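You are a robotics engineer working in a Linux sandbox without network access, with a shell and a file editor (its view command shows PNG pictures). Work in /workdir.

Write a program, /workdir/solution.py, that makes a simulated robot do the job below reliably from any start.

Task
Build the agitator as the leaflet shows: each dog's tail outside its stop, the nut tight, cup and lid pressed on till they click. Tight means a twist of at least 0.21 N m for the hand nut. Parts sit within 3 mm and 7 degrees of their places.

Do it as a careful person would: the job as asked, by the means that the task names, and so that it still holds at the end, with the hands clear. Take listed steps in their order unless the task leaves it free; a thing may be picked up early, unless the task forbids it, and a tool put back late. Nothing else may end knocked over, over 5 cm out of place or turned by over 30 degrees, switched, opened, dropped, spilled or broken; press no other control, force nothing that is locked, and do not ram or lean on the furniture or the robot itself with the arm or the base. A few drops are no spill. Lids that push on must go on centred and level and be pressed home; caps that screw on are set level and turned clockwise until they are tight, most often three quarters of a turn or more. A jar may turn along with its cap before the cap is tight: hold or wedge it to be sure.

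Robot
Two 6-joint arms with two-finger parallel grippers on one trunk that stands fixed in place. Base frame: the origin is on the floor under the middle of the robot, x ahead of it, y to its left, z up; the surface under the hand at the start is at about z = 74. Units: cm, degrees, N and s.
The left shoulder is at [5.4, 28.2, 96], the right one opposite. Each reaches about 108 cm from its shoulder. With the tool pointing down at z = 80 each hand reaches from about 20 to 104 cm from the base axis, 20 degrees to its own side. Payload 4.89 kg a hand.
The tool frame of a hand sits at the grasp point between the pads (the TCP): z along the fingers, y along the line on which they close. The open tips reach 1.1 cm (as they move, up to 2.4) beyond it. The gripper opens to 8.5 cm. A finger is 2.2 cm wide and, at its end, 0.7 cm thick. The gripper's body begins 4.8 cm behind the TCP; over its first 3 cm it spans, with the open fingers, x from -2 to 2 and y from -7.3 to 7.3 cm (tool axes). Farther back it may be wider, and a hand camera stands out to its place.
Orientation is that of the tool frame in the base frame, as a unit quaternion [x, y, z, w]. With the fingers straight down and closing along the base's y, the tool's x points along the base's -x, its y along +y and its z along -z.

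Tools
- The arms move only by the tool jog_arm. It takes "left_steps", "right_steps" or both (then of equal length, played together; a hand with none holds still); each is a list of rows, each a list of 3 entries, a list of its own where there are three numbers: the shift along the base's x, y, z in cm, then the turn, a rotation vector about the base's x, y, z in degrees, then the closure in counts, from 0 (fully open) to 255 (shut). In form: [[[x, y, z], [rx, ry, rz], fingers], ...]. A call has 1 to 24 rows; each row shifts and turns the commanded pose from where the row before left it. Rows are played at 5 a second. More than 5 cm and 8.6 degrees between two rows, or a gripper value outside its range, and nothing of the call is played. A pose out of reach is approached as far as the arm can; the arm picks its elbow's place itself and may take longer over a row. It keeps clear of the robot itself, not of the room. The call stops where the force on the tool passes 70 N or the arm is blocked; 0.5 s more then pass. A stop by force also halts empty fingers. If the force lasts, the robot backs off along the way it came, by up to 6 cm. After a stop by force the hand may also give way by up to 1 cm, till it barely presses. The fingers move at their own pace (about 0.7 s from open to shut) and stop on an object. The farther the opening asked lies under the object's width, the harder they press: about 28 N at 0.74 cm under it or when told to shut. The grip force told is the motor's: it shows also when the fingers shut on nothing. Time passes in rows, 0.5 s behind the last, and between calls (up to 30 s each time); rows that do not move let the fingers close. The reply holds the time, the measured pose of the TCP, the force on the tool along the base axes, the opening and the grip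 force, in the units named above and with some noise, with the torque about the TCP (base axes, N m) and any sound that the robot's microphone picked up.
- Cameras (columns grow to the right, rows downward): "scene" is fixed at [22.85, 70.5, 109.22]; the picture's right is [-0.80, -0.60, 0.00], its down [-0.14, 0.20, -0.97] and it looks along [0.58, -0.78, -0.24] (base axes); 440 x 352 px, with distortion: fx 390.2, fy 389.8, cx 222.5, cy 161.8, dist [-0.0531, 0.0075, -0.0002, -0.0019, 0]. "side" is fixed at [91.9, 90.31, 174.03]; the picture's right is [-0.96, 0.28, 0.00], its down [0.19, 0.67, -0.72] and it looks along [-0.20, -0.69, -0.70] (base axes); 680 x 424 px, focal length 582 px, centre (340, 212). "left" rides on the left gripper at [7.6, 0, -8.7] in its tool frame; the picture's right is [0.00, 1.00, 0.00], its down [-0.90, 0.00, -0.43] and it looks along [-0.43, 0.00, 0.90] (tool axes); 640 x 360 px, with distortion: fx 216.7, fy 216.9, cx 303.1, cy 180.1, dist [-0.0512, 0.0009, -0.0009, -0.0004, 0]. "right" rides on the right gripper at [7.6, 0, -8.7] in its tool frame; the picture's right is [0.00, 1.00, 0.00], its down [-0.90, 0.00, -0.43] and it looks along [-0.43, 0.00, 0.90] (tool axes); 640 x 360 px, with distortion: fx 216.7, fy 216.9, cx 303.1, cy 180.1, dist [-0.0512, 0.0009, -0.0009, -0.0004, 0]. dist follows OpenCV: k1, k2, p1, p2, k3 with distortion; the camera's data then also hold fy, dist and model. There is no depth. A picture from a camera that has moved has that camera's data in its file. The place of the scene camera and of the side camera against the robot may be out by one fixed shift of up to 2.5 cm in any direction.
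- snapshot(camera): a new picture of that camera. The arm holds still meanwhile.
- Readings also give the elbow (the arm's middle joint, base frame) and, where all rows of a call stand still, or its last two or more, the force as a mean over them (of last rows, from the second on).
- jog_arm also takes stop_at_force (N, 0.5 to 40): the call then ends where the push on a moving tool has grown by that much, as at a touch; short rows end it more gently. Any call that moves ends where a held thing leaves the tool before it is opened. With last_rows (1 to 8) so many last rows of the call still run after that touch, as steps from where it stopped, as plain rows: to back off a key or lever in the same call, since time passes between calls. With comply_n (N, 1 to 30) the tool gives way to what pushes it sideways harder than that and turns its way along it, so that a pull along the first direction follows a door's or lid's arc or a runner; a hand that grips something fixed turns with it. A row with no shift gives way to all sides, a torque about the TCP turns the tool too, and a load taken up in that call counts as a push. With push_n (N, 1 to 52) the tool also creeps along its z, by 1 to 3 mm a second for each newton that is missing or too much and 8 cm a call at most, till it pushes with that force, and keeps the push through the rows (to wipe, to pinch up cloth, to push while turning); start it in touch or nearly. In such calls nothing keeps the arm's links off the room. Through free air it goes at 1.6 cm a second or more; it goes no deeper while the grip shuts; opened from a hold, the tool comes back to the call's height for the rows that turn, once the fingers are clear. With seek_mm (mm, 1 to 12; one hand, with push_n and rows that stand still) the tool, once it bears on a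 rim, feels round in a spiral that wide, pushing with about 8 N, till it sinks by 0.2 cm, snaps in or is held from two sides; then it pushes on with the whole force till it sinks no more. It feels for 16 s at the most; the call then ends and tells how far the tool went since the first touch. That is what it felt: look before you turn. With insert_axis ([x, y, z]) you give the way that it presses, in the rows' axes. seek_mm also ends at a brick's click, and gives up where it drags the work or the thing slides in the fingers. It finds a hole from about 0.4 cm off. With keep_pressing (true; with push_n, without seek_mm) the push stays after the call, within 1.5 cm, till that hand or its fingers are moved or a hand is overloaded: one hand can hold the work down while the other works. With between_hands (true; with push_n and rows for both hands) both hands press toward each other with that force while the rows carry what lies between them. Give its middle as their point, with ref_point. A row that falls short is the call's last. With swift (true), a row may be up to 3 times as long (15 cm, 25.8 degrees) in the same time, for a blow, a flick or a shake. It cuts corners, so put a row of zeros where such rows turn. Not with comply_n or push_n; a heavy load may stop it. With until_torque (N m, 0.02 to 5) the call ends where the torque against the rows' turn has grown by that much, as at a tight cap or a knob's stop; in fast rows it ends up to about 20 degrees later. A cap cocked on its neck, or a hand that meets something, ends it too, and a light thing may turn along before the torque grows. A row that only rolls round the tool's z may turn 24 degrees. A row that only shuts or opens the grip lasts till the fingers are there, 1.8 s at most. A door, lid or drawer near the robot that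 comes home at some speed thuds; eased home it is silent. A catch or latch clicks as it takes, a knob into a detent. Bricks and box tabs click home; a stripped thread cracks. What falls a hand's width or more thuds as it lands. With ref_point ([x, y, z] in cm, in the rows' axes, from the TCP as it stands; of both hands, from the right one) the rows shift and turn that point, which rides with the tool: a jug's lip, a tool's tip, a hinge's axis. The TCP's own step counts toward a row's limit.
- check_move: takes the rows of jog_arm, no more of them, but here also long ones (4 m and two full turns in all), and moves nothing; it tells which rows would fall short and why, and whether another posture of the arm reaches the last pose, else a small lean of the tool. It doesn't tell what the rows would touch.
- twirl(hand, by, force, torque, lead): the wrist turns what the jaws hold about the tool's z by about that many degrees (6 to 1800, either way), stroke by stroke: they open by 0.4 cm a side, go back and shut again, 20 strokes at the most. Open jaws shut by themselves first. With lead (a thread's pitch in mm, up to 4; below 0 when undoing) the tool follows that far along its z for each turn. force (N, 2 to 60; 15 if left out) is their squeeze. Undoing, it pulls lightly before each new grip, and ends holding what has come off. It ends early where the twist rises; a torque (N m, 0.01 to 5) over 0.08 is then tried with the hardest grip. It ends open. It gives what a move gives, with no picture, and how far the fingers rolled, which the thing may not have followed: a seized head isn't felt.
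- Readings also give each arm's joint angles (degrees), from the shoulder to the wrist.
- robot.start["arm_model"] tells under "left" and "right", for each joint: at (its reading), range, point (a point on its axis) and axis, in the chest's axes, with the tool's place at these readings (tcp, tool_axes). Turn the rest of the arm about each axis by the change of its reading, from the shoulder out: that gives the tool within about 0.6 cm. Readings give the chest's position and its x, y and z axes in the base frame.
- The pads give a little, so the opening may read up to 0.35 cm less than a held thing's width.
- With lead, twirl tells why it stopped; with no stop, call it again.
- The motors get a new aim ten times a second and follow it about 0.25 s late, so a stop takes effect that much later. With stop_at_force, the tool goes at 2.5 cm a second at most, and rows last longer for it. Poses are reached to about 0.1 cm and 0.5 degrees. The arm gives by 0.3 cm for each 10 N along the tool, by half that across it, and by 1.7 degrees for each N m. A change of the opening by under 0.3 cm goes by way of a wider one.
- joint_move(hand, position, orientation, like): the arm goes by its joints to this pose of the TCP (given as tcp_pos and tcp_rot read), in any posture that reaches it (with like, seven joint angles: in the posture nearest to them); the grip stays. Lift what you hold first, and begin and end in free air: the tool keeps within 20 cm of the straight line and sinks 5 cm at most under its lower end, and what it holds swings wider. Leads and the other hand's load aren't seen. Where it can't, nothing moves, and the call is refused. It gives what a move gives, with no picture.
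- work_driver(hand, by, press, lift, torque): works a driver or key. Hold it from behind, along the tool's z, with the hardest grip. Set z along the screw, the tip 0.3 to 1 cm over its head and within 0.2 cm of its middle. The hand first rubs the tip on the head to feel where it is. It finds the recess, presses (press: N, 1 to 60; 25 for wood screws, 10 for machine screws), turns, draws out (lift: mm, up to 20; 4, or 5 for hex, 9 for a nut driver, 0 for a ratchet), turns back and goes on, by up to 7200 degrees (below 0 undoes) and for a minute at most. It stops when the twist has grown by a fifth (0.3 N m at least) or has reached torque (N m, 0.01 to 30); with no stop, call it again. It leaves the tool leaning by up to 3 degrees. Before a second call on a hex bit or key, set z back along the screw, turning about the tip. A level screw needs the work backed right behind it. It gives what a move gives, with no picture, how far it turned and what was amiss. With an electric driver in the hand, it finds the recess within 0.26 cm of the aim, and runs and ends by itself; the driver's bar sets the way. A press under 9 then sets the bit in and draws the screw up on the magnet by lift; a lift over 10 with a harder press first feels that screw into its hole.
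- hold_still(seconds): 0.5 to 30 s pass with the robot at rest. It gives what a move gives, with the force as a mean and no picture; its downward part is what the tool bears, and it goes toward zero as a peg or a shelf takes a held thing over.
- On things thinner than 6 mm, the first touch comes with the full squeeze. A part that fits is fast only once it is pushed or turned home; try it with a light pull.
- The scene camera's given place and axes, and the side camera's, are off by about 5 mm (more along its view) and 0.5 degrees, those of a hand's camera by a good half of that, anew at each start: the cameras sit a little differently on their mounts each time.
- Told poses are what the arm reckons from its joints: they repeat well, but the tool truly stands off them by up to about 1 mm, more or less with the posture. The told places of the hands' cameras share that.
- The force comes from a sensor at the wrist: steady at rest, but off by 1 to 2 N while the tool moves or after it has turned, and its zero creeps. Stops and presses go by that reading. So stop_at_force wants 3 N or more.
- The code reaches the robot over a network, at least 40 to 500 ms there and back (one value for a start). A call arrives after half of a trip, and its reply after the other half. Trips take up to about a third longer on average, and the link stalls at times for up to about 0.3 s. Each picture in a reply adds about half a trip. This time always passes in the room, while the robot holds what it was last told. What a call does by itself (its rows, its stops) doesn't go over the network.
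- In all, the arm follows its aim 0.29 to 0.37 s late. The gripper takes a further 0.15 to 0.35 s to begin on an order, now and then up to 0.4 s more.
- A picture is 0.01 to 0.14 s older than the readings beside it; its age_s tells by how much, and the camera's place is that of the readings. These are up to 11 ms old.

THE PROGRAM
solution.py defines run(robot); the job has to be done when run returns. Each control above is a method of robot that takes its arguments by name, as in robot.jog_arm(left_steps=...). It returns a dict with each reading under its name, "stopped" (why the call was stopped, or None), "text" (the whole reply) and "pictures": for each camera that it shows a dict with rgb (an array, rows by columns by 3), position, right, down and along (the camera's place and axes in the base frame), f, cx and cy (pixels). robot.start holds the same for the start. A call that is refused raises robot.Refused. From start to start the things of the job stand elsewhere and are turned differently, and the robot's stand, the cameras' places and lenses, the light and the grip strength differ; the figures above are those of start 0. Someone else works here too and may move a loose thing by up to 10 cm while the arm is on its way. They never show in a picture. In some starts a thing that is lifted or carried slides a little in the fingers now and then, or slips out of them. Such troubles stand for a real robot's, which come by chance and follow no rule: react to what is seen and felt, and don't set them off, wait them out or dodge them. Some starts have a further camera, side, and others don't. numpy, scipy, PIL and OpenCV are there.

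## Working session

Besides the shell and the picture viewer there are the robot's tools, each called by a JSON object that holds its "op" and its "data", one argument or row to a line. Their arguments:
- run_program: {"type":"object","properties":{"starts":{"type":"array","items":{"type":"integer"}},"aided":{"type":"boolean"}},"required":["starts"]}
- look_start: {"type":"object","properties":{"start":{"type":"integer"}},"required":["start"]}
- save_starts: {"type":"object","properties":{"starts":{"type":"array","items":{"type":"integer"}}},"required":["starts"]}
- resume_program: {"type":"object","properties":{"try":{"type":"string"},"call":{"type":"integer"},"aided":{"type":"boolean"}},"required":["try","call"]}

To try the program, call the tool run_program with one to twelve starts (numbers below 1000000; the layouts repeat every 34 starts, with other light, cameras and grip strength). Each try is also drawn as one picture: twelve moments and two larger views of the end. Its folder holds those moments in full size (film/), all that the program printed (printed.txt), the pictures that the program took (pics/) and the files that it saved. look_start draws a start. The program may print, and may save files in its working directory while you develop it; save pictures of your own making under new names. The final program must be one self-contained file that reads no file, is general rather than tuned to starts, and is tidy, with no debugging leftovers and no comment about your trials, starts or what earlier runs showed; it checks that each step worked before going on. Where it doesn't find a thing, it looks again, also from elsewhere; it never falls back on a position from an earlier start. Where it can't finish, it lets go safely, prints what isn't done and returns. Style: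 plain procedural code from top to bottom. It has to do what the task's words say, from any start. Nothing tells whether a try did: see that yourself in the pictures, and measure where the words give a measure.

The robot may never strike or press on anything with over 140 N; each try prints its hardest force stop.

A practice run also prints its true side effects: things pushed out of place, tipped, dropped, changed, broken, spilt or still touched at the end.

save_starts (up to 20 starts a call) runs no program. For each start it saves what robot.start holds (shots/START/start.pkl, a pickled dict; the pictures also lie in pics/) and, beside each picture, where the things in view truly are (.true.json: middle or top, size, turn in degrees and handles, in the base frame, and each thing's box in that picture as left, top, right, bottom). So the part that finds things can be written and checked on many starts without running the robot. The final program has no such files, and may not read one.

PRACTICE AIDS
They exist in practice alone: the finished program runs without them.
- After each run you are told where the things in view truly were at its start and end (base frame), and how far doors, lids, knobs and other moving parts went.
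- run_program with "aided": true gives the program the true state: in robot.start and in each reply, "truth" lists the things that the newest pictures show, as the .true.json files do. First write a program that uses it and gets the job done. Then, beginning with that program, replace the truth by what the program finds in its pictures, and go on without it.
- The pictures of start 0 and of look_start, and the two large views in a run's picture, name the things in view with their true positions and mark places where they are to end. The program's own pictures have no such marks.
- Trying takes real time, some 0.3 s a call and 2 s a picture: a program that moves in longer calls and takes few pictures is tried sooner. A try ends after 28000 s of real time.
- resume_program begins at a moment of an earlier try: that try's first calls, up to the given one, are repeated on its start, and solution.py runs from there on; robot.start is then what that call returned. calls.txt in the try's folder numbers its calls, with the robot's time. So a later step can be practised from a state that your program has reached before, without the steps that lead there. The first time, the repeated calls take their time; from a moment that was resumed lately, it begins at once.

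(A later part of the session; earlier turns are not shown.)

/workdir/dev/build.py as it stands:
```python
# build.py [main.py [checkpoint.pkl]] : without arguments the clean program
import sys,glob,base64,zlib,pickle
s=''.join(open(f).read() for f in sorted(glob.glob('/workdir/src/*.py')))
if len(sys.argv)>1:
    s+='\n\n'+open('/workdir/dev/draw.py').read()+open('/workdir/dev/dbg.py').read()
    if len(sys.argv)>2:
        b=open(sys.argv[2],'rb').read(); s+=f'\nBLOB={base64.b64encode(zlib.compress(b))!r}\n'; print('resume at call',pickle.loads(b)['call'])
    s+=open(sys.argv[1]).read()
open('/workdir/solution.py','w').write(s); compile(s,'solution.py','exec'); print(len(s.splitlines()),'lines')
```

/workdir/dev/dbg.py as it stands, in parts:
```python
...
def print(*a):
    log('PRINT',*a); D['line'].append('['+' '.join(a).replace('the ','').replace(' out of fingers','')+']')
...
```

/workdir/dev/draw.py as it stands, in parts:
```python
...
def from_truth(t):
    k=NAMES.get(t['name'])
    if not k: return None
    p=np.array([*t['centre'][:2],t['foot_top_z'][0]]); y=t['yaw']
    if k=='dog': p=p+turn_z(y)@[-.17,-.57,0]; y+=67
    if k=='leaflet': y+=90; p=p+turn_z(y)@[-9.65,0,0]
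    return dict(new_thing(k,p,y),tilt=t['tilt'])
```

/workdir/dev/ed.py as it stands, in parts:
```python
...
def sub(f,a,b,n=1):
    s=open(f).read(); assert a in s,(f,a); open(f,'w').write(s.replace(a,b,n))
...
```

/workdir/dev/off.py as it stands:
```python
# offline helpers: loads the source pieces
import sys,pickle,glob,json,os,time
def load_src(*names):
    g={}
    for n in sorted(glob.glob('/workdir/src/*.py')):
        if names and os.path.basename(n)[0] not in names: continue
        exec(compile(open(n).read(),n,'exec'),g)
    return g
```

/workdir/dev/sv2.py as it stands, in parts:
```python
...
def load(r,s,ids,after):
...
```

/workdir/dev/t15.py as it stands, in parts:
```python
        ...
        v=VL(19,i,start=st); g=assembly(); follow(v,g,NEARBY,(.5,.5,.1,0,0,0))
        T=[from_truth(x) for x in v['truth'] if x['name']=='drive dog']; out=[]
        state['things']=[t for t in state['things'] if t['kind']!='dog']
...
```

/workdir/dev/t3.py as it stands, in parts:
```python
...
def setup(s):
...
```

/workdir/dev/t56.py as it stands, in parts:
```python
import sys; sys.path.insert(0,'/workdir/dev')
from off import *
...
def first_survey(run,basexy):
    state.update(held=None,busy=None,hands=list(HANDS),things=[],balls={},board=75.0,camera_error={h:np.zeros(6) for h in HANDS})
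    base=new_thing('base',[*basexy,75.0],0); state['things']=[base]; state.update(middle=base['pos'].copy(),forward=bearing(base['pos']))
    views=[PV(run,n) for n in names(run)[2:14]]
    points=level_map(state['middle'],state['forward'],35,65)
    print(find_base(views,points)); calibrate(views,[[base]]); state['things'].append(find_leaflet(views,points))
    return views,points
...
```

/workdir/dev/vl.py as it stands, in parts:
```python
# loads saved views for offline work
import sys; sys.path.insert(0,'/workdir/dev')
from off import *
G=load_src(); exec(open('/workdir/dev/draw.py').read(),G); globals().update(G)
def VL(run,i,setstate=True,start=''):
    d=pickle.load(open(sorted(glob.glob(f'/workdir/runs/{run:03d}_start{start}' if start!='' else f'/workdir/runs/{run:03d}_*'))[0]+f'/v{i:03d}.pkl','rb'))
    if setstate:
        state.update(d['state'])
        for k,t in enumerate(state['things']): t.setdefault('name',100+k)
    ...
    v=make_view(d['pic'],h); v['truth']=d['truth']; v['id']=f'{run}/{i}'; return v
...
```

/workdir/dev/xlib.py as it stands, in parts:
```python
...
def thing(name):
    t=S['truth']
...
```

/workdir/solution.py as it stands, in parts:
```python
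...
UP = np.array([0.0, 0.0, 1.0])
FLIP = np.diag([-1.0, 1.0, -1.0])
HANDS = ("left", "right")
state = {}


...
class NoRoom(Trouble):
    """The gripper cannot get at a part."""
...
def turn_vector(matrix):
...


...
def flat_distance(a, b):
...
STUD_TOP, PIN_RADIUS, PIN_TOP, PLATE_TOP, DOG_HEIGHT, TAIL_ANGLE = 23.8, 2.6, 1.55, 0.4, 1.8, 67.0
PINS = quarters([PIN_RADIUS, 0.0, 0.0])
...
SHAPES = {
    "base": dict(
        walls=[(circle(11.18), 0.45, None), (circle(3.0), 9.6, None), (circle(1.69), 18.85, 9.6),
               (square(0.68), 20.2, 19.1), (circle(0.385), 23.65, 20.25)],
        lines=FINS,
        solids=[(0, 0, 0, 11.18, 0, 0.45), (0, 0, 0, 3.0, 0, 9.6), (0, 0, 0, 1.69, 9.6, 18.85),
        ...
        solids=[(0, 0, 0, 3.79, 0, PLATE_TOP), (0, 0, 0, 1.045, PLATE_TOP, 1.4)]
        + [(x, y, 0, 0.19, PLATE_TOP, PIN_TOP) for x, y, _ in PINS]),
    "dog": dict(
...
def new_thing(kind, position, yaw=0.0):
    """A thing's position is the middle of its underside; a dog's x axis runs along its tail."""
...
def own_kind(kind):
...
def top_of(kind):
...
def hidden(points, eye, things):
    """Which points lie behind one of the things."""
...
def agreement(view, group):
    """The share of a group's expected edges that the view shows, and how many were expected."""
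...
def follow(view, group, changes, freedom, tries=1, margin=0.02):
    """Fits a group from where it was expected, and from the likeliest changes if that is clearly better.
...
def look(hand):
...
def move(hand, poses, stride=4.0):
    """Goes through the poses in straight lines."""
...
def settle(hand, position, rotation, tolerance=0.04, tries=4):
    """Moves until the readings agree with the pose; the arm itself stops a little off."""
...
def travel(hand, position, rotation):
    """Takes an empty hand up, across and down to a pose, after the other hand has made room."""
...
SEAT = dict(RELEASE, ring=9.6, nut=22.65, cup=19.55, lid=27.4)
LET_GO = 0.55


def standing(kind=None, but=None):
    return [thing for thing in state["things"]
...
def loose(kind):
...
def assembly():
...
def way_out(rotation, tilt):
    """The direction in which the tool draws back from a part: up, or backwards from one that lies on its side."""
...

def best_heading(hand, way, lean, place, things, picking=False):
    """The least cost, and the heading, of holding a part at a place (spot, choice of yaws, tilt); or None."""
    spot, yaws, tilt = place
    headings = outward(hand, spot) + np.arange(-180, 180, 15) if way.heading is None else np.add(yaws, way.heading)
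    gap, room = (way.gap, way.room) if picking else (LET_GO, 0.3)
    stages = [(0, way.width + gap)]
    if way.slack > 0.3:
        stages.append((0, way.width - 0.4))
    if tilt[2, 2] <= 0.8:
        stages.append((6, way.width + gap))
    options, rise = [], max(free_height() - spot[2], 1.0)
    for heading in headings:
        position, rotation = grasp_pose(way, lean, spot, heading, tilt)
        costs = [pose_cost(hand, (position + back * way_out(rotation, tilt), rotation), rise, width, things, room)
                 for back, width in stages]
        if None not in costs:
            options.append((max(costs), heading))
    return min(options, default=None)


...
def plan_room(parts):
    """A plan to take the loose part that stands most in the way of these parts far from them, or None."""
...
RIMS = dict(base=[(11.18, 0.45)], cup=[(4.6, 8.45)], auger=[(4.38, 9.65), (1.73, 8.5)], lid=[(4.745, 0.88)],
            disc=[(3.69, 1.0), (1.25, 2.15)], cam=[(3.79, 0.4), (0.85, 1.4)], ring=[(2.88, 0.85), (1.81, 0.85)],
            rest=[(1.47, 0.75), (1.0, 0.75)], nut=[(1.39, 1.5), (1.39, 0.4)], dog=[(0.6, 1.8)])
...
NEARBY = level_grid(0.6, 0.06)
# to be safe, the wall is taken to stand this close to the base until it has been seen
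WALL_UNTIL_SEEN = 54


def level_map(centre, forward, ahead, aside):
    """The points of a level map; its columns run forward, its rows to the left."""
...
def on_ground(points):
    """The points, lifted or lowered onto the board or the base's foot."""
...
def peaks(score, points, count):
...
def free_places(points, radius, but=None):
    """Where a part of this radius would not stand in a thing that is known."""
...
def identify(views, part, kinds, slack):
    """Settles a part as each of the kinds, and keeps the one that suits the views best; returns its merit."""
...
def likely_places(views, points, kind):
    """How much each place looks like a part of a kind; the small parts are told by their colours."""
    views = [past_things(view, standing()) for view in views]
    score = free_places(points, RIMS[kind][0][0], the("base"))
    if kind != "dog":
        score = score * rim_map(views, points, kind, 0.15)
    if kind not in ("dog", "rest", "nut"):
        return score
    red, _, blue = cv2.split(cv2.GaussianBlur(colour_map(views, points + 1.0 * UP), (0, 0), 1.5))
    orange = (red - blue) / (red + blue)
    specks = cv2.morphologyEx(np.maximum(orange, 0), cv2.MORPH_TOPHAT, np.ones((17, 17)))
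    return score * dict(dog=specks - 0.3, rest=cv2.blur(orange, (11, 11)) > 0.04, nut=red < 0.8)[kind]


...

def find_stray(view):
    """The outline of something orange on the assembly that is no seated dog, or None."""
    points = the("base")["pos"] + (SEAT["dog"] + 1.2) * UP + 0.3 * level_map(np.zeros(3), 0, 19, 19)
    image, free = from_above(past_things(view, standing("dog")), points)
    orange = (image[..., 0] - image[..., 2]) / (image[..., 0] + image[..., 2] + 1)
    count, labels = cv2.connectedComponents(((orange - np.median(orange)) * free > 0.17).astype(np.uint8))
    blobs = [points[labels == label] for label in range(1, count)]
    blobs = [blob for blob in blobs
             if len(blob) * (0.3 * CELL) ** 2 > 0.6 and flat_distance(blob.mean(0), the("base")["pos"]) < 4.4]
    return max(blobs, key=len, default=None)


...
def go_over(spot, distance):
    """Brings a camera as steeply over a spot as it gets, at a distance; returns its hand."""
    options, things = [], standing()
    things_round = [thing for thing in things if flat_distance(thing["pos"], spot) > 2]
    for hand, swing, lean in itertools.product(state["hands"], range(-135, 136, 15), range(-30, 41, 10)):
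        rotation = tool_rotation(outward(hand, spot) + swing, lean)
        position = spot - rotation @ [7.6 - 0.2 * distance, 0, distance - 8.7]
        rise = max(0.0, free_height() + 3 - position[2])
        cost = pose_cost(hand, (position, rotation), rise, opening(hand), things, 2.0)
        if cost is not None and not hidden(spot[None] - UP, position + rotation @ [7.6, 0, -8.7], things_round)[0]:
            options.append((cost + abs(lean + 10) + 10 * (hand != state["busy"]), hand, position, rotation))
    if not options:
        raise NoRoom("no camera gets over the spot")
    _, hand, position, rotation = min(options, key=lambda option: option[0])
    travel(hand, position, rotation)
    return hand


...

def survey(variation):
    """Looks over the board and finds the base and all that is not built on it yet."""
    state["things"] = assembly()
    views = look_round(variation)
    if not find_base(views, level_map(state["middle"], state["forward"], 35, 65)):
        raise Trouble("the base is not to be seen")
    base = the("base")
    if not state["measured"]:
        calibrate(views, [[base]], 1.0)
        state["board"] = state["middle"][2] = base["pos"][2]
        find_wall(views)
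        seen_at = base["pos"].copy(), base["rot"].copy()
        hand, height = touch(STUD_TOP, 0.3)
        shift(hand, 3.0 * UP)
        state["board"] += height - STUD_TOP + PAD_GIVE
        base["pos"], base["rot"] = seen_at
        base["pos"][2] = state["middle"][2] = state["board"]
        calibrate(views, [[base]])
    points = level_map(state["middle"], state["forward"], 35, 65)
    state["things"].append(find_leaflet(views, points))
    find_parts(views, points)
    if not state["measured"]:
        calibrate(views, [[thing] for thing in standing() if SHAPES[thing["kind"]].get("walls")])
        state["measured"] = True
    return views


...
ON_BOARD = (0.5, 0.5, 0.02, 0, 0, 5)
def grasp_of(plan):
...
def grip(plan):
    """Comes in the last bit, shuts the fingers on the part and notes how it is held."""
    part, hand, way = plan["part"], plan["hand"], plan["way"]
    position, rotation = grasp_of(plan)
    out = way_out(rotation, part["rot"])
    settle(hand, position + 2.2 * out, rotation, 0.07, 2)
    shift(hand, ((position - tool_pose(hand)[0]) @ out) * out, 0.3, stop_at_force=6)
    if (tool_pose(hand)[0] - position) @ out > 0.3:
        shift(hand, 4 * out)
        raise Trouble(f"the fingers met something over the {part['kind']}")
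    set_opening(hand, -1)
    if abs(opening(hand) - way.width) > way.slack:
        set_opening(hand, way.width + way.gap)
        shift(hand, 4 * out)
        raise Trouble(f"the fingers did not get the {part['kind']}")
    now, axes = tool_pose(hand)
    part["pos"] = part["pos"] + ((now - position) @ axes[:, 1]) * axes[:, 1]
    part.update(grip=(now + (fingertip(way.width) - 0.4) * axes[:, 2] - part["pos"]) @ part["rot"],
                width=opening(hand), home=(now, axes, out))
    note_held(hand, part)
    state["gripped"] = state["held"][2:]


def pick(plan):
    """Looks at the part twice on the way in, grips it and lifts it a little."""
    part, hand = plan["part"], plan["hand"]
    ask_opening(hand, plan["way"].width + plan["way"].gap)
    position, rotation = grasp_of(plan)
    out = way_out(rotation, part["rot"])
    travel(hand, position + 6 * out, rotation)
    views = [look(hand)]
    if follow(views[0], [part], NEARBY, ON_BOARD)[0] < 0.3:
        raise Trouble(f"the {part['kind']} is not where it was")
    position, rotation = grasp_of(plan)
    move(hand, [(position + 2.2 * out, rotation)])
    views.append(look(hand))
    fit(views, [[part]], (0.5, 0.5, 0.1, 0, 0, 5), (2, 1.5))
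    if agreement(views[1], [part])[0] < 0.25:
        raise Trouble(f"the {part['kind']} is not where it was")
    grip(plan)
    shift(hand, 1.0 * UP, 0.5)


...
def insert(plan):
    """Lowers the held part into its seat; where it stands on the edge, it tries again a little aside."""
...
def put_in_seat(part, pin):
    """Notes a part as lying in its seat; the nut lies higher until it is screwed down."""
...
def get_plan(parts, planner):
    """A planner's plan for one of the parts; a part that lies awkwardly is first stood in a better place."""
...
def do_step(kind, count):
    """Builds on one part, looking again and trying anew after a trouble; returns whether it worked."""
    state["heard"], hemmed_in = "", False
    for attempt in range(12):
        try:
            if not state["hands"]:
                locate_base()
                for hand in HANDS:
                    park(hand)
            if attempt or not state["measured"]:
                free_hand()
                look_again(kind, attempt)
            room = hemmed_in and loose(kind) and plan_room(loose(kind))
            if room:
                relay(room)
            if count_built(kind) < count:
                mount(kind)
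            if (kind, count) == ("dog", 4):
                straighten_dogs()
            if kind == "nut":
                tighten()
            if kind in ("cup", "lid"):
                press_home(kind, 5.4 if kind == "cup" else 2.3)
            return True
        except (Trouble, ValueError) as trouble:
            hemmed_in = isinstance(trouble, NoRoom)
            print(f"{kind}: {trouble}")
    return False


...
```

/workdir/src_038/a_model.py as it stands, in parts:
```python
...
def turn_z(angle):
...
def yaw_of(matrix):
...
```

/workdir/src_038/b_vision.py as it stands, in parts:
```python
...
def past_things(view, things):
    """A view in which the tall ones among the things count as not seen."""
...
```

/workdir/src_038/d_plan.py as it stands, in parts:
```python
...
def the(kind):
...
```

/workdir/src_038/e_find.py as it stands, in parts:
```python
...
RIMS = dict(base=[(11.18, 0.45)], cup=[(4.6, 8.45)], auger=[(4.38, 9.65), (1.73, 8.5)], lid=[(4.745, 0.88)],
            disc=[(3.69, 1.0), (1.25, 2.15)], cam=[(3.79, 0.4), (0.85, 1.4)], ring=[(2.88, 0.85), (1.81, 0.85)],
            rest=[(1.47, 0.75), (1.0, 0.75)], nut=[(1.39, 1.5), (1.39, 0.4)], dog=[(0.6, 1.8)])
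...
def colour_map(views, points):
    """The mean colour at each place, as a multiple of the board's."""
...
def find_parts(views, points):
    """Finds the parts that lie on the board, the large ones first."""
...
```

```bash
cd /workdir && cat dev/ed.py && cat > /tmp/e1.py <<'E'
import sys; sys.path.insert(0,'/workdir/dev')
from ed import *
sub(A,'''        + [(x, y, 0, 0.19, PLATE_TOP, PIN_TOP) for x, y, _ in PINS]),''','''        + [(x, y, 0, 0.19, PLATE_TOP, PIN_TOP) for x, y, _ in PINS],
        faint=1.28),''')
sub(A,'''HANDS = ("left", "right")
''','''HANDS = ("left", "right")
CAMERA_MOUNT = np.array([7.6, 0.0, -8.7])
''')
sub(E,'''            disc=[(3.69, 1.0), (1.25, 2.15)], cam=[(3.79, 0.4), (0.85, 1.4)], ring=[(2.88, 0.85), (1.81, 0.85)],''',
'''            disc=[(3.69, 1.0), (1.25, 2.15)], ring=[(2.88, 0.85), (1.81, 0.85)], cam=[(3.79, 0.4), (0.85, 1.4)],''')
sub(E,'''        position = spot - rotation @ [7.6 - 0.2 * distance, 0, distance - 8.7]''','''        position = spot - rotation @ (CAMERA_MOUNT + [-0.2 * distance, 0, distance])''')
sub(E,'''position + rotation @ [7.6, 0, -8.7], things_round)''','''position + rotation @ CAMERA_MOUNT, things_round)''')
sub(E,'''def find_stray(view):''','''def find_faint(views, kind):
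    """Looks from close by at the likeliest places of a part that does not show clearly from afar."""
    points = on_ground(level_map(state["middle"], state["forward"], 35, 65))
    found = [new_thing(kind, spot) for spot in peaks(likely_places(views, points, kind), points, 10)]
    merits = [identify(views, part, [kind], 0.3) for part in found]
    for k in np.argsort(merits)[::-1][:2]:
        if merits[k] > 0.2:
            view = look(go_over(found[k]["pos"] + top_of(kind) * UP, 18))
            if identify([view], found[k], [kind], 0.6) > 0.35:
                state["things"].append(found[k])
                return


def find_stray(view):''')
sub(G,'''            survey(variation)


def do_step''','''            survey(variation)
    elif not standing(kind):
        find_faint(views, kind)


def do_step''')
sub(G,'''    state["heard"], hemmed_in = "", False
''','''    state.update(heard="", tried=[])
    hemmed_in = False
''')
sub(P,'''LET_GO = 0.55
''','''LET_GO = 0.55
# how far back from a grasp the camera looks at the part
FAR_LOOK, NEAR_LOOK = 6.0, 2.2
''')
sub(P,'''def best_heading(''','''def handicap(hand, pose, place, things):
    """The cost of a grasp that keeps failing, or where a tall part blocks the view; None if it is wholly blind."""
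    (position, rotation), (spot, _, tilt) = pose, place
    tall = [thing for thing in things if thing["place"] == "table" and own_kind(thing["kind"]) in ("cup", "auger")
            and flat_distance(thing["pos"], spot) < 20]
    far, near = (hidden(spot[None] + 0.5 * UP, position + back * way_out(rotation, tilt) + rotation @ CAMERA_MOUNT,
                        tall)[0] for back in (FAR_LOOK, NEAR_LOOK))
    tries = sum(other == hand and np.linalg.norm(turn_vector(rotation @ axes.T)) < 25 for other, axes in state["tried"])
    return None if far else 20 * near + 20 * max(0, tries - 1)


def best_heading(''')
sub(P,'''        stages.append((6, way.width + gap))''','''        stages.append((FAR_LOOK, way.width + gap))''')
sub(P,'''        if None not in costs:
            options.append((max(costs), heading))''','''        extra = handicap(hand, (position, rotation), place, things) if picking and None not in costs else 0
        if None not in costs + [extra]:
            options.append((max(costs) + extra, heading))''')
sub(F,'''    settle(hand, position + 2.2 * out, rotation, 0.07, 2)''','''    settle(hand, position + NEAR_LOOK * out, rotation, 0.07, 2)''')
sub(F,'''    out = way_out(rotation, part["rot"])
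    travel(hand, position + 6 * out, rotation)
    views = [look(hand)]
    if follow(views[0], [part], NEARBY, ON_BOARD)[0] < 0.3:''','''    out, faint = way_out(rotation, part["rot"]), SHAPES[part["kind"]].get("faint", 1)
    state["tried"].append((hand, rotation))
    travel(hand, position + FAR_LOOK * out, rotation)
    views = [look(hand)]
    if follow(views[0], [part], NEARBY, ON_BOARD)[0] * faint < 0.3:''')
sub(F,'''    move(hand, [(position + 2.2 * out, rotation)])''','''    move(hand, [(position + NEAR_LOOK * out, rotation)])''')
sub(F,'''    if agreement(views[1], [part])[0] < 0.25:''','''    share, in_sight = agreement(views[1], [part])
    if share * faint < 0.25 and in_sight > 20:''')
E
python /tmp/e1.py && python dev/build.py && awk 'length>120' solution.py; python dev/t56.py 2>&1 | grep -E "cam|ring"; cat dev/t55.py
```

```text
A,B,C,P,E,F,G=[f'/workdir/src/{x}' for x in('a_model.py','b_vision.py','c_arm.py','d_plan.py','e_find.py','f_steps.py','g_run.py')]
def sub(f,a,b,n=1):
    s=open(f).read(); assert a in s,(f,a); open(f,'w').write(s.replace(a,b,n))
def setdef(f,name,text):
    import re
    s=open(f).read(); m=re.search(r'^def %s\(.*?(?=^\S|\Z)'%name,s[s.index('def %s('%name):].replace('def %s('%name,'def %s('%name,1),re.S|re.M)
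    i=s.index('def %s('%name); j=i+4
    m=re.search(r'^\S',s[j:][s[j:].index('\n'):],re.M)
    end=len(s) if not m else j+s[j:].index('\n')+m.start()
    tail='\n\n\n' if m else '\n'
    open(f,'w').write(s[:i]+(text.strip('\n')+tail if text else '')+s[end:])
1948 lines
  ring [75.4 28.8] 0.6
  ring [72.1 19.5] 0.16
  ring [68.1 14.5] 0.17
  ring [108.5  28.2] 0.32
  cam [72.4 19.4] 0.15
  cam [ 65.9 -55. ] 0.43
  cam [107.9  27.7] 0.38
  cam [ 61.1 -33.6] 0.16
[('base', [78.6, -13.8]), ('leaflet', [95.2, -36.0]), ('cup', [82.6, -39.6]), ('auger', [87.6, 13.1]), ('lid', [83.7, -53.9]), ('disc', [67.8, 8.2]), ('ring', [75.4, 28.8]), ('cam', [65.9, -55.0]), ('rest', [67.8, 14.4]), ('nut', [72.3, 19.3]), ('dog', [60.9, -33.7]), ('dog', [71.8, -45.6]), ('dog', [71.4, -36.1]), ('dog', [74.3, -54.2])] [np.float64(2.0), np.float64(2.0), np.float64(2.1), np.float64(2.23), np.float64(2.1), np.float64(2.11), np.float64(2.23), np.float64(2.33), np.float64(2.56), np.float64(2.07), np.float64(2.03), np.float64(2.12)]
import sys
import t3
from t3 import *
import vl
G=vl.G
def relay(plan):
    if not plan: raise NoRoom('x')
    plan['part'].update(plan['rest']); OUT.append('R'+plan['part']['kind'][:3])
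G['relay']=relay; G['travel']=lambda *a:None
def attempt(kind):
    parts=loose(kind)
    if kind=='dog':
        for d in parts: go_over(d['pos']+DOG_HEIGHT*UP,12)
        if parts[0]['kind']!='dog':
            plan=get_plan(parts,plan_tipping); plan['part']['kind']='dog'
    return get_plan(parts,plan_mounting)
rng=np.random.default_rng(int(sys.argv[1])); T0=time.time()
while time.time()-T0<float(sys.argv[2]):
    s=int(rng.integers(34)); b=setup(s); state['busy']=None; OUT=[]
    kind=rng.choice(['dog','dog','lying dog','lying dog','ring','auger','cam','disc','nut','cup','lid']); own=own_kind(kind)
    if any(len(loose(k))<(1) for k in COUNTS): continue
    for k,n in STEPS:
        if (k,n)==(own,COUNTS[own]): break
        if loose(k) and not (k==own and len(loose(k))==1):
            ps=loose(k); put_in_seat(ps[rng.integers(len(ps))],rng.choice(list(free_seats(k))))
    part=loose(own)[0]
    for _ in range(200):
        p=part['pos']+rng.uniform(4,10)*turn_z(rng.uniform(0,360))[:,0]
        rel=(p-b['pos'])@turn_z(yaw_of(b['rot'])+90)
        if rel[0]>-18+radius_of(own) and abs(rel[1])<50 and free_places(p[None,None],radius_of(own)+.7)[0,0] : break
    else: continue
    part.update(pos=p,kind=kind,rot=turn_z(rng.uniform(0,360))); t0=time.time(); res='FAIL'
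    for k in range(3):
        try:
            plan=attempt(own); res='ok' if k==0 else 'ROOM'; break
        except NoRoom as e:
            OUT.append(str(e)[:9]); room=plan_room(loose(own))
            if not room: break
            relay(room)
    near=sorted((round(flat_distance(t['pos'],p),1),t['kind']) for t in standing(but=part) if t['place']=='table')[:2]
    print(res,s,kind,rel[:2].round(1),OUT,near if res!='ok' else '',round(time.time()-t0),flush=True)
```

```bash
cd /workdir && cat > dev/t57.py <<'E'
from t56 import *
import t56,re
g=find_parts.__globals__; _id=identify
runs=sorted(os.path.basename(d) for d in glob.glob('/workdir/runs/03[49]_start*'))[int(sys.argv[1])::2]
for run in runs:
    s=int(run.split('start')[1]); 
    try: T=[t for f in glob.glob(f'/workdir/shots/{s%34}/pics/*.true.json') for t in (lambda j:j if isinstance(j,list) else j.get('things',[]))(json.load(open(f)))]
    except Exception as e: T=[]
    b=[t for t in T if t['name']=='agitator base']
    if not b: print(run,'no truth'); continue
    views,points=first_survey(run,b[0]['centre'][:2])
    out=[]
    def ident(views,part,kinds,slack):
        r=_id(views,part,kinds,slack)
        if kinds==['cam']:
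            pts=level_map(part['pos'],0,2,2); c=colour_map([past_things(v,standing()) for v in views],pts+UP*.5).mean((0,1))
            out.append((round(r,2),((part['pos']-the('base')['pos'])@turn_z(yaw_of(the('leaflet')['rot'])))[:2].round().tolist(),round(float(c[0]),2)))
        return r
    g['identify']=ident
    R=dict(RIMS)
    for k in ('rest','nut','dog'): RIMS.pop(k)
    find_parts(views,points); RIMS.update(R)
    print(run,round(views[0]['noise'],1),sorted(out)[::-1][:3],flush=True)
E
ls shots | head -50 | tr '\n' ' '; ls shots/0 shots/0/pics; cd dev; (timeout 170 python t57.py 0 > /tmp/o0 2>&1 &) ; timeout 170 python t57.py 1 > /tmp/o1 2>&1; sleep 3; cat /tmp/o0 /tmp/o1 | grep -v ^True
```

```text
0 1 10 11 12 13 14 15 16 17 18 19 2 20 21 22 23 24 25 26 27 28 29 3 30 31 32 33 4 5 6 7 8 9 shots/0:
pics
start.pkl

shots/0/pics:
000_left.json
000_left.png
000_left.true.json
000_right.json
000_right.png
000_right.true.json
000_scene.json
000_scene.png
000_scene.true.json
000_side.json
000_side.png
000_side.true.json
034_start148 1.4 [(0.72, [-9.0, -19.0], 0.87), (0.19, [4.0, -30.0], 0.93), (0.18, [-16.0, 18.0], 0.67)]
034_start150 1.0 [(0.61, [-10.0, -43.0], 0.55), (0.24, [-10.0, 28.0], 0.83), (0.21, [-18.0, -20.0], 0.97)]
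034_start152 1.2 [(0.78, [-6.0, -24.0], 0.71), (0.44, [31.0, 41.0], 1.39), (0.25, [-7.0, -41.0], 0.84)]
034_start154 1.2 [(0.75, [-16.0, -22.0], 0.77), (0.42, [31.0, 41.0], 1.25), (0.23, [-17.0, 34.0], 0.45)]
034_start156 1.8 [(0.8, [-11.0, -27.0], 0.79), (0.27, [-4.0, -48.0], 0.88), (0.25, [-13.0, 21.0], 0.76)]
034_start158 1.1 [(0.74, [-8.0, -19.0], 0.8), (0.25, [-10.0, 28.0], 0.83), (0.17, [5.0, 36.0], 0.53)]
039_start160 1.1 [(0.63, [-7.0, -42.0], 0.59), (0.39, [31.0, 41.0], 1.26), (0.27, [-10.0, 28.0], 0.81)]
039_start162 1.2 [(0.67, [-16.0, -25.0], 0.7), (0.41, [32.0, 39.0], 0.97), (0.2, [-15.0, 35.0], 0.42)]
039_start164 0.9 [(0.58, [-10.0, -22.0], 0.74), (0.47, [31.0, 41.0], 1.31), (0.44, [32.0, 31.0], 1.07)]
039_start166 1.2 [(0.81, [-8.0, -19.0], 0.86), (0.36, [33.0, 31.0], 1.02), (0.22, [-10.0, 28.0], 0.8)]
Traceback (most recent call last):
  File "/workdir/dev/t57.py", line 11, in <module>
    views,points=first_survey(run,b[0]['centre'][:2])
                 ~~~~~~~~~~~~^^^^^^^^^^^^^^^^^^^^^^^^
  File "/workdir/dev/t56.py", line 21, in first_survey
    print(find_base(views,points)); calibrate(views,[[base]]); state['things'].append(find_leaflet(views,points))
                                    ~~~~~~~~~^^^^^^^^^^^^^^^^
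  File "/workdir/src/e_find.py", line 291, in calibrate
    fit(own, groups, (0.4, 0.4, lift, 0, 0, 2), reaches, CAMERA_PLAY)
    ~~~^^^^^^^^^^^^^^^^^^^^^^^^^^^^^^^^^^^^^^^^^^^^^^^^^^^^^^^^^^^^^^
  File "/workdir/src/b_vision.py", line 224, in fit
    state["camera_error"][views[0]["hand"]] += (step * spread)[-6:]
                          ~~~~~^^^
IndexError: list index out of range
034_start149 1.2 [(0.6, [-13.0, -31.0], 0.53), (0.19, [9.0, -30.0], 1.01), (0.18, [-3.0, 23.0], 0.61)]
034_start151 1.2 [(0.81, [-9.0, -21.0], 0.83), (0.43, [31.0, 40.0], 1.13), (0.21, [-9.0, 42.0], 0.46)]
034_start153 2.3 [(0.8, [-9.0, -19.0], 0.77), (0.27, [12.0, -37.0], 0.95), (0.23, [-10.0, 28.0], 0.77)]
034_start155 1.0 [(0.69, [-12.0, -24.0], 0.75), (0.49, [31.0, 39.0], 1.32), (0.46, [31.0, 41.0], 1.37)]
034_start157 1.9 [(0.75, [-8.0, -19.0], 0.82), (0.4, [31.0, 41.0], 1.22), (0.18, [-4.0, 21.0], 0.7)]
034_start159 1.2 [(0.81, [-14.0, -24.0], 0.72), (0.31, [2.0, -41.0], 0.81), (0.23, [12.0, 22.0], 0.6)]
039_start161 1.7 [(0.64, [-9.0, -42.0], 0.61), (0.26, [11.0, -32.0], 1.09), (0.19, [4.0, -32.0], 1.08)]
039_start163 2.0 [(0.43, [-14.0, -41.0], 0.52), (0.38, [31.0, 41.0], 1.31), (0.16, [-18.0, -19.0], 0.87)]
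039_start165 1.8 [(0.61, [-8.0, -26.0], 0.65), (0.21, [-16.0, -39.0], 0.78), (0.21, [-17.0, 20.0], 0.62)]
039_start167 1.9 [(0.75, [-8.0, -19.0], 0.82), (0.42, [31.0, 41.0], 1.27), (0.22, [-10.0, 28.0], 0.79)]
039_start169 1.4 [(0.61, [-4.0, -24.0], 0.72), (0.42, [31.0, 41.0], 1.32), (0.21, [1.0, -41.0], 0.89)]
039_start171 1.5 [(0.68, [-13.0, -37.0], 0.55), (0.45, [31.0, 41.0], 1.36), (0.23, [-2.0, -38.0], 0.92)]
```

```bash
cd /workdir && cat > /tmp/e2.py <<'E'
import sys; sys.path.insert(0,'/workdir/dev')
from ed import *
sub(E,'''    score = free_places(points, RIMS[kind][0][0], the("base"))
''','''    ahead = (points - state["middle"]) @ the("leaflet")["rot"][:, 0]
    score = free_places(points, RIMS[kind][0][0], the("base")) & (ahead < LABEL_FROM)
''')
sub(E,'''WALL_UNTIL_SEEN = 54
''','''WALL_UNTIL_SEEN = 54
# from this far behind the base on lie the board's label and its far edge, which must not be taken for parts
LABEL_FROM = 26
''')
E
python /tmp/e2.py && python dev/build.py && awk 'length>120' solution.py; python dev/t56.py 2>&1 | grep -E "cam|ring" | cut -c1-400
sed -i "s/state\['busy'\]=None;/state['busy']=None; state['tried']=[];/" dev/t55.py; cat dev/t3.py | head -40
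cat > dev/t58.py <<'E'
# plan for 167's dog, and find_faint with a stand-in close look
from t3 import *
import vl
G=vl.G
b=setup(167%34); state['busy']=None; state['tried']=[]
for k in ('ring','auger','cam'): put_in_seat(loose(k)[0],0)
state['things']=[t for t in state['things'] if t['kind']!='dog']
for pin in range(4):
    d=new_thing('dog',[0,0,0]); put_in_seat(d,pin)
    if flat_distance(d['pos'],[81.4,-0.3])>1.8: state['things'].append(d)
the('cup')['pos'][:2]=[85.1,-24.9]
dog=from_truth(dict(name='drive dog',centre=[92.8,-17.7],foot_top_z=[75],yaw=-111,tilt=0)); state['things'].append(dog)
print(len(assembly()),the('base')['pos'])
def relay(plan):
    if not plan: raise NoRoom('x')
    print(' relay',show(plan),plan['rest']['pos']); state['tried'].append((plan['hand'],grasp_of(plan)[1]))
G['relay']=relay
def show(p): return p['hand'],p['lean'],round(p['pick']),round(p['cost']),p['way'].width
for k in range(6):
    t0=time.time()
    try:
        p=get_plan([dog],plan_mounting); print(show(p),round(time.time()-t0,1)); state['tried'].append((p['hand'],grasp_of(p)[1]))
    except NoRoom as e: print(e,show(plan_room([dog])))
E
cd dev && python t58.py
```

```text
1951 lines
  ring [75.4 28.8] 0.6
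  ring [72.1 19.5] 0.16
  ring [68.1 14.5] 0.17
  ring [ 87.3 -10.8] 0.18
  cam [72.4 19.4] 0.15
  cam [ 65.9 -55. ] 0.43
  cam [ 61.1 -33.6] 0.16
  cam [ 74.3 -54.8] 0.2
[('base', [78.6, -13.8]), ('leaflet', [95.2, -36.0]), ('cup', [82.6, -39.6]), ('auger', [87.6, 13.1]), ('lid', [83.7, -53.9]), ('disc', [67.8, 8.2]), ('ring', [75.4, 28.8]), ('cam', [65.9, -55.0]), ('rest', [67.8, 14.4]), ('nut', [72.3, 19.3]), ('dog', [60.9, -33.7]), ('dog', [71.8, -45.6]), ('dog', [71.4, -36.1]), ('dog', [74.3, -54.2])] [np.float64(2.0), np.float64(2.0), np.float64(2.1), np.floa
from vl import *
import json,itertools
W=pickle.load(open('/workdir/dev/walls.pkl','rb'))
def setup(s):
    d=pickle.load(open(f'/workdir/shots/{s}/start.pkl','rb')); T={}
    for c in ('scene','left','right','side'):
        for t in json.load(open(f'/workdir/shots/{s}/pics/000_{c}.true.json'))['things']: T[(t['name'],tuple(t['centre']))]=t
    state.clear(); state.update(reading=d,board=74.9,balls={},held=None,arms={h:read_arm(d,h) for h in HANDS})
    state['things']=[x for x in map(from_truth,T.values()) if x and x['kind']!='leaflet']; b=the('base'); y=yaw_of(b['rot'])+90
    state['things']+=[new_thing('leaflet',b['pos']+turn_z(y)@[15.8,-22.7,0],y),new_thing('rest',b['pos']+turn_z(y)@[-10,28.6,0])]
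    state.update(middle=b['pos'].copy(),forward=bearing(b['pos'])); state['hands']=[h for h in HANDS if can_serve(h)]
    yaw=45 if s==32 else 0; p,n=W[s]; dist=58.3 if s==14 else (b['pos']-p)@n
    note_wall(b['pos']-dist*turn_z(yaw)[:,1],yaw); return b
def f(p): return 'NONE' if not p else f"{p['hand'][0]}{p['lean']}{'p' if p['way'][2] and p['way'][3]>2 else ''}/{p['cost']:.0f}"
if __name__=='__main__':
  for s in map(int,sys.argv[1:]):
    b=setup(s); out=[]; t0=time.time()
    for k,n in STEPS:
        parts=[p for p in standing(k) if p['place']=='table']; seats=free_seats(k)
        if not parts: out.append('-'); continue
        plan=plan_mounting(parts,seats); o=f(plan)
        if not plan or plan['cost']>50:
            r=plan_relay(plan['part'] if plan else parts[0],seats); o+='>R'+f(r)
            if r and (not plan or r['cost']<plan['cost']):
                r['part'].update(pos=r['spot'],rot=turn_z(r['target'][1])); plan=plan_mounting(parts,seats); o+='>'+f(plan)
        out.append(o)
        if plan: put_in_seat(plan['part'],plan['target'])
    print(s,''.join(h[0] for h in state['hands']),' '.join(out),round(time.time()-t0),flush=True)
7 [80.7  2.4 74.9]
('right', 15, 46, 62, 2.38) 11.4
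('right', 15, 46, 62, 2.38) 11.1
 relay ('right', 25, -44, 65, 1.2) [66.54016383 16.98552157 74.9       ]
('right', 15, 46, 82, 2.38) 11.2
 relay ('right', 25, -44, 65, 1.2) [66.54016383 16.98552157 74.9       ]
('right', 15, 46, 102, 2.38) 11.6
 relay ('right', -20, 136, 73, 1.2) [ 67.75895582 -23.99635913  74.9       ]
('right', 15, 46, 122, 2.38) 11.7
 relay ('right', -20, 136, 73, 1.2) [ 67.75895582 -23.99635913  74.9       ]
('right', 15, 46, 142, 2.38) 11.8
```

```bash
cd /workdir/dev && cat > t59.py <<'E'
from t56 import *
g=find_parts.__globals__
views,points=first_survey('039_start163',(78.6,-13.7)); find_parts(views,points)
state['things']=[t for t in state['things'] if t['kind']!='cam']
g['go_over']=lambda spot,d:(print('over',spot.round(1)),'left')[1]; g['look']=lambda h:views[0]
t0=time.time(); find_faint(views,'cam'); print([(t['kind'],t['pos'].round(1)) for t in standing('cam')],time.time()-t0)
for k in ('ring','disc','lid','nut','cup','auger'):
    t0=time.time(); n=len(state['things']); find_faint(views,k); print(k,len(state['things'])-n,round(time.time()-t0,1))
E
(timeout 150 python t55.py 7 100 > /tmp/o0 2>&1 &); python t59.py; timeout 100 python t55.py 8 65 > /tmp/o1 2>&1; sleep 8; cat /tmp/o0 /tmp/o1 | cut -d' ' -f1 | sort | uniq -c; grep -hv ^ok /tmp/o0 /tmp/o1; cd ..; python dev/build.py; cp -r src src_040; cp solution.py dev/solution_040.py
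```

```text
True
over [ 65.9 -55.   76.6]
[('cam', array([ 65.7, -55.2,  75. ]))] 9.775945663452148
ring 0 3.5
disc 0 3.4
lid 0 2.5
nut 0 1.7
cup 0 1.9
auger 0 2.2
      1 ROOM
    171 ok
ROOM 11 lying dog [ 13.6 -29.7] ['no camera', 'Rcup', 'Rlyi'] [(7.4, 'leaflet'), (19.6, 'lid')] 3
1951 lines
```

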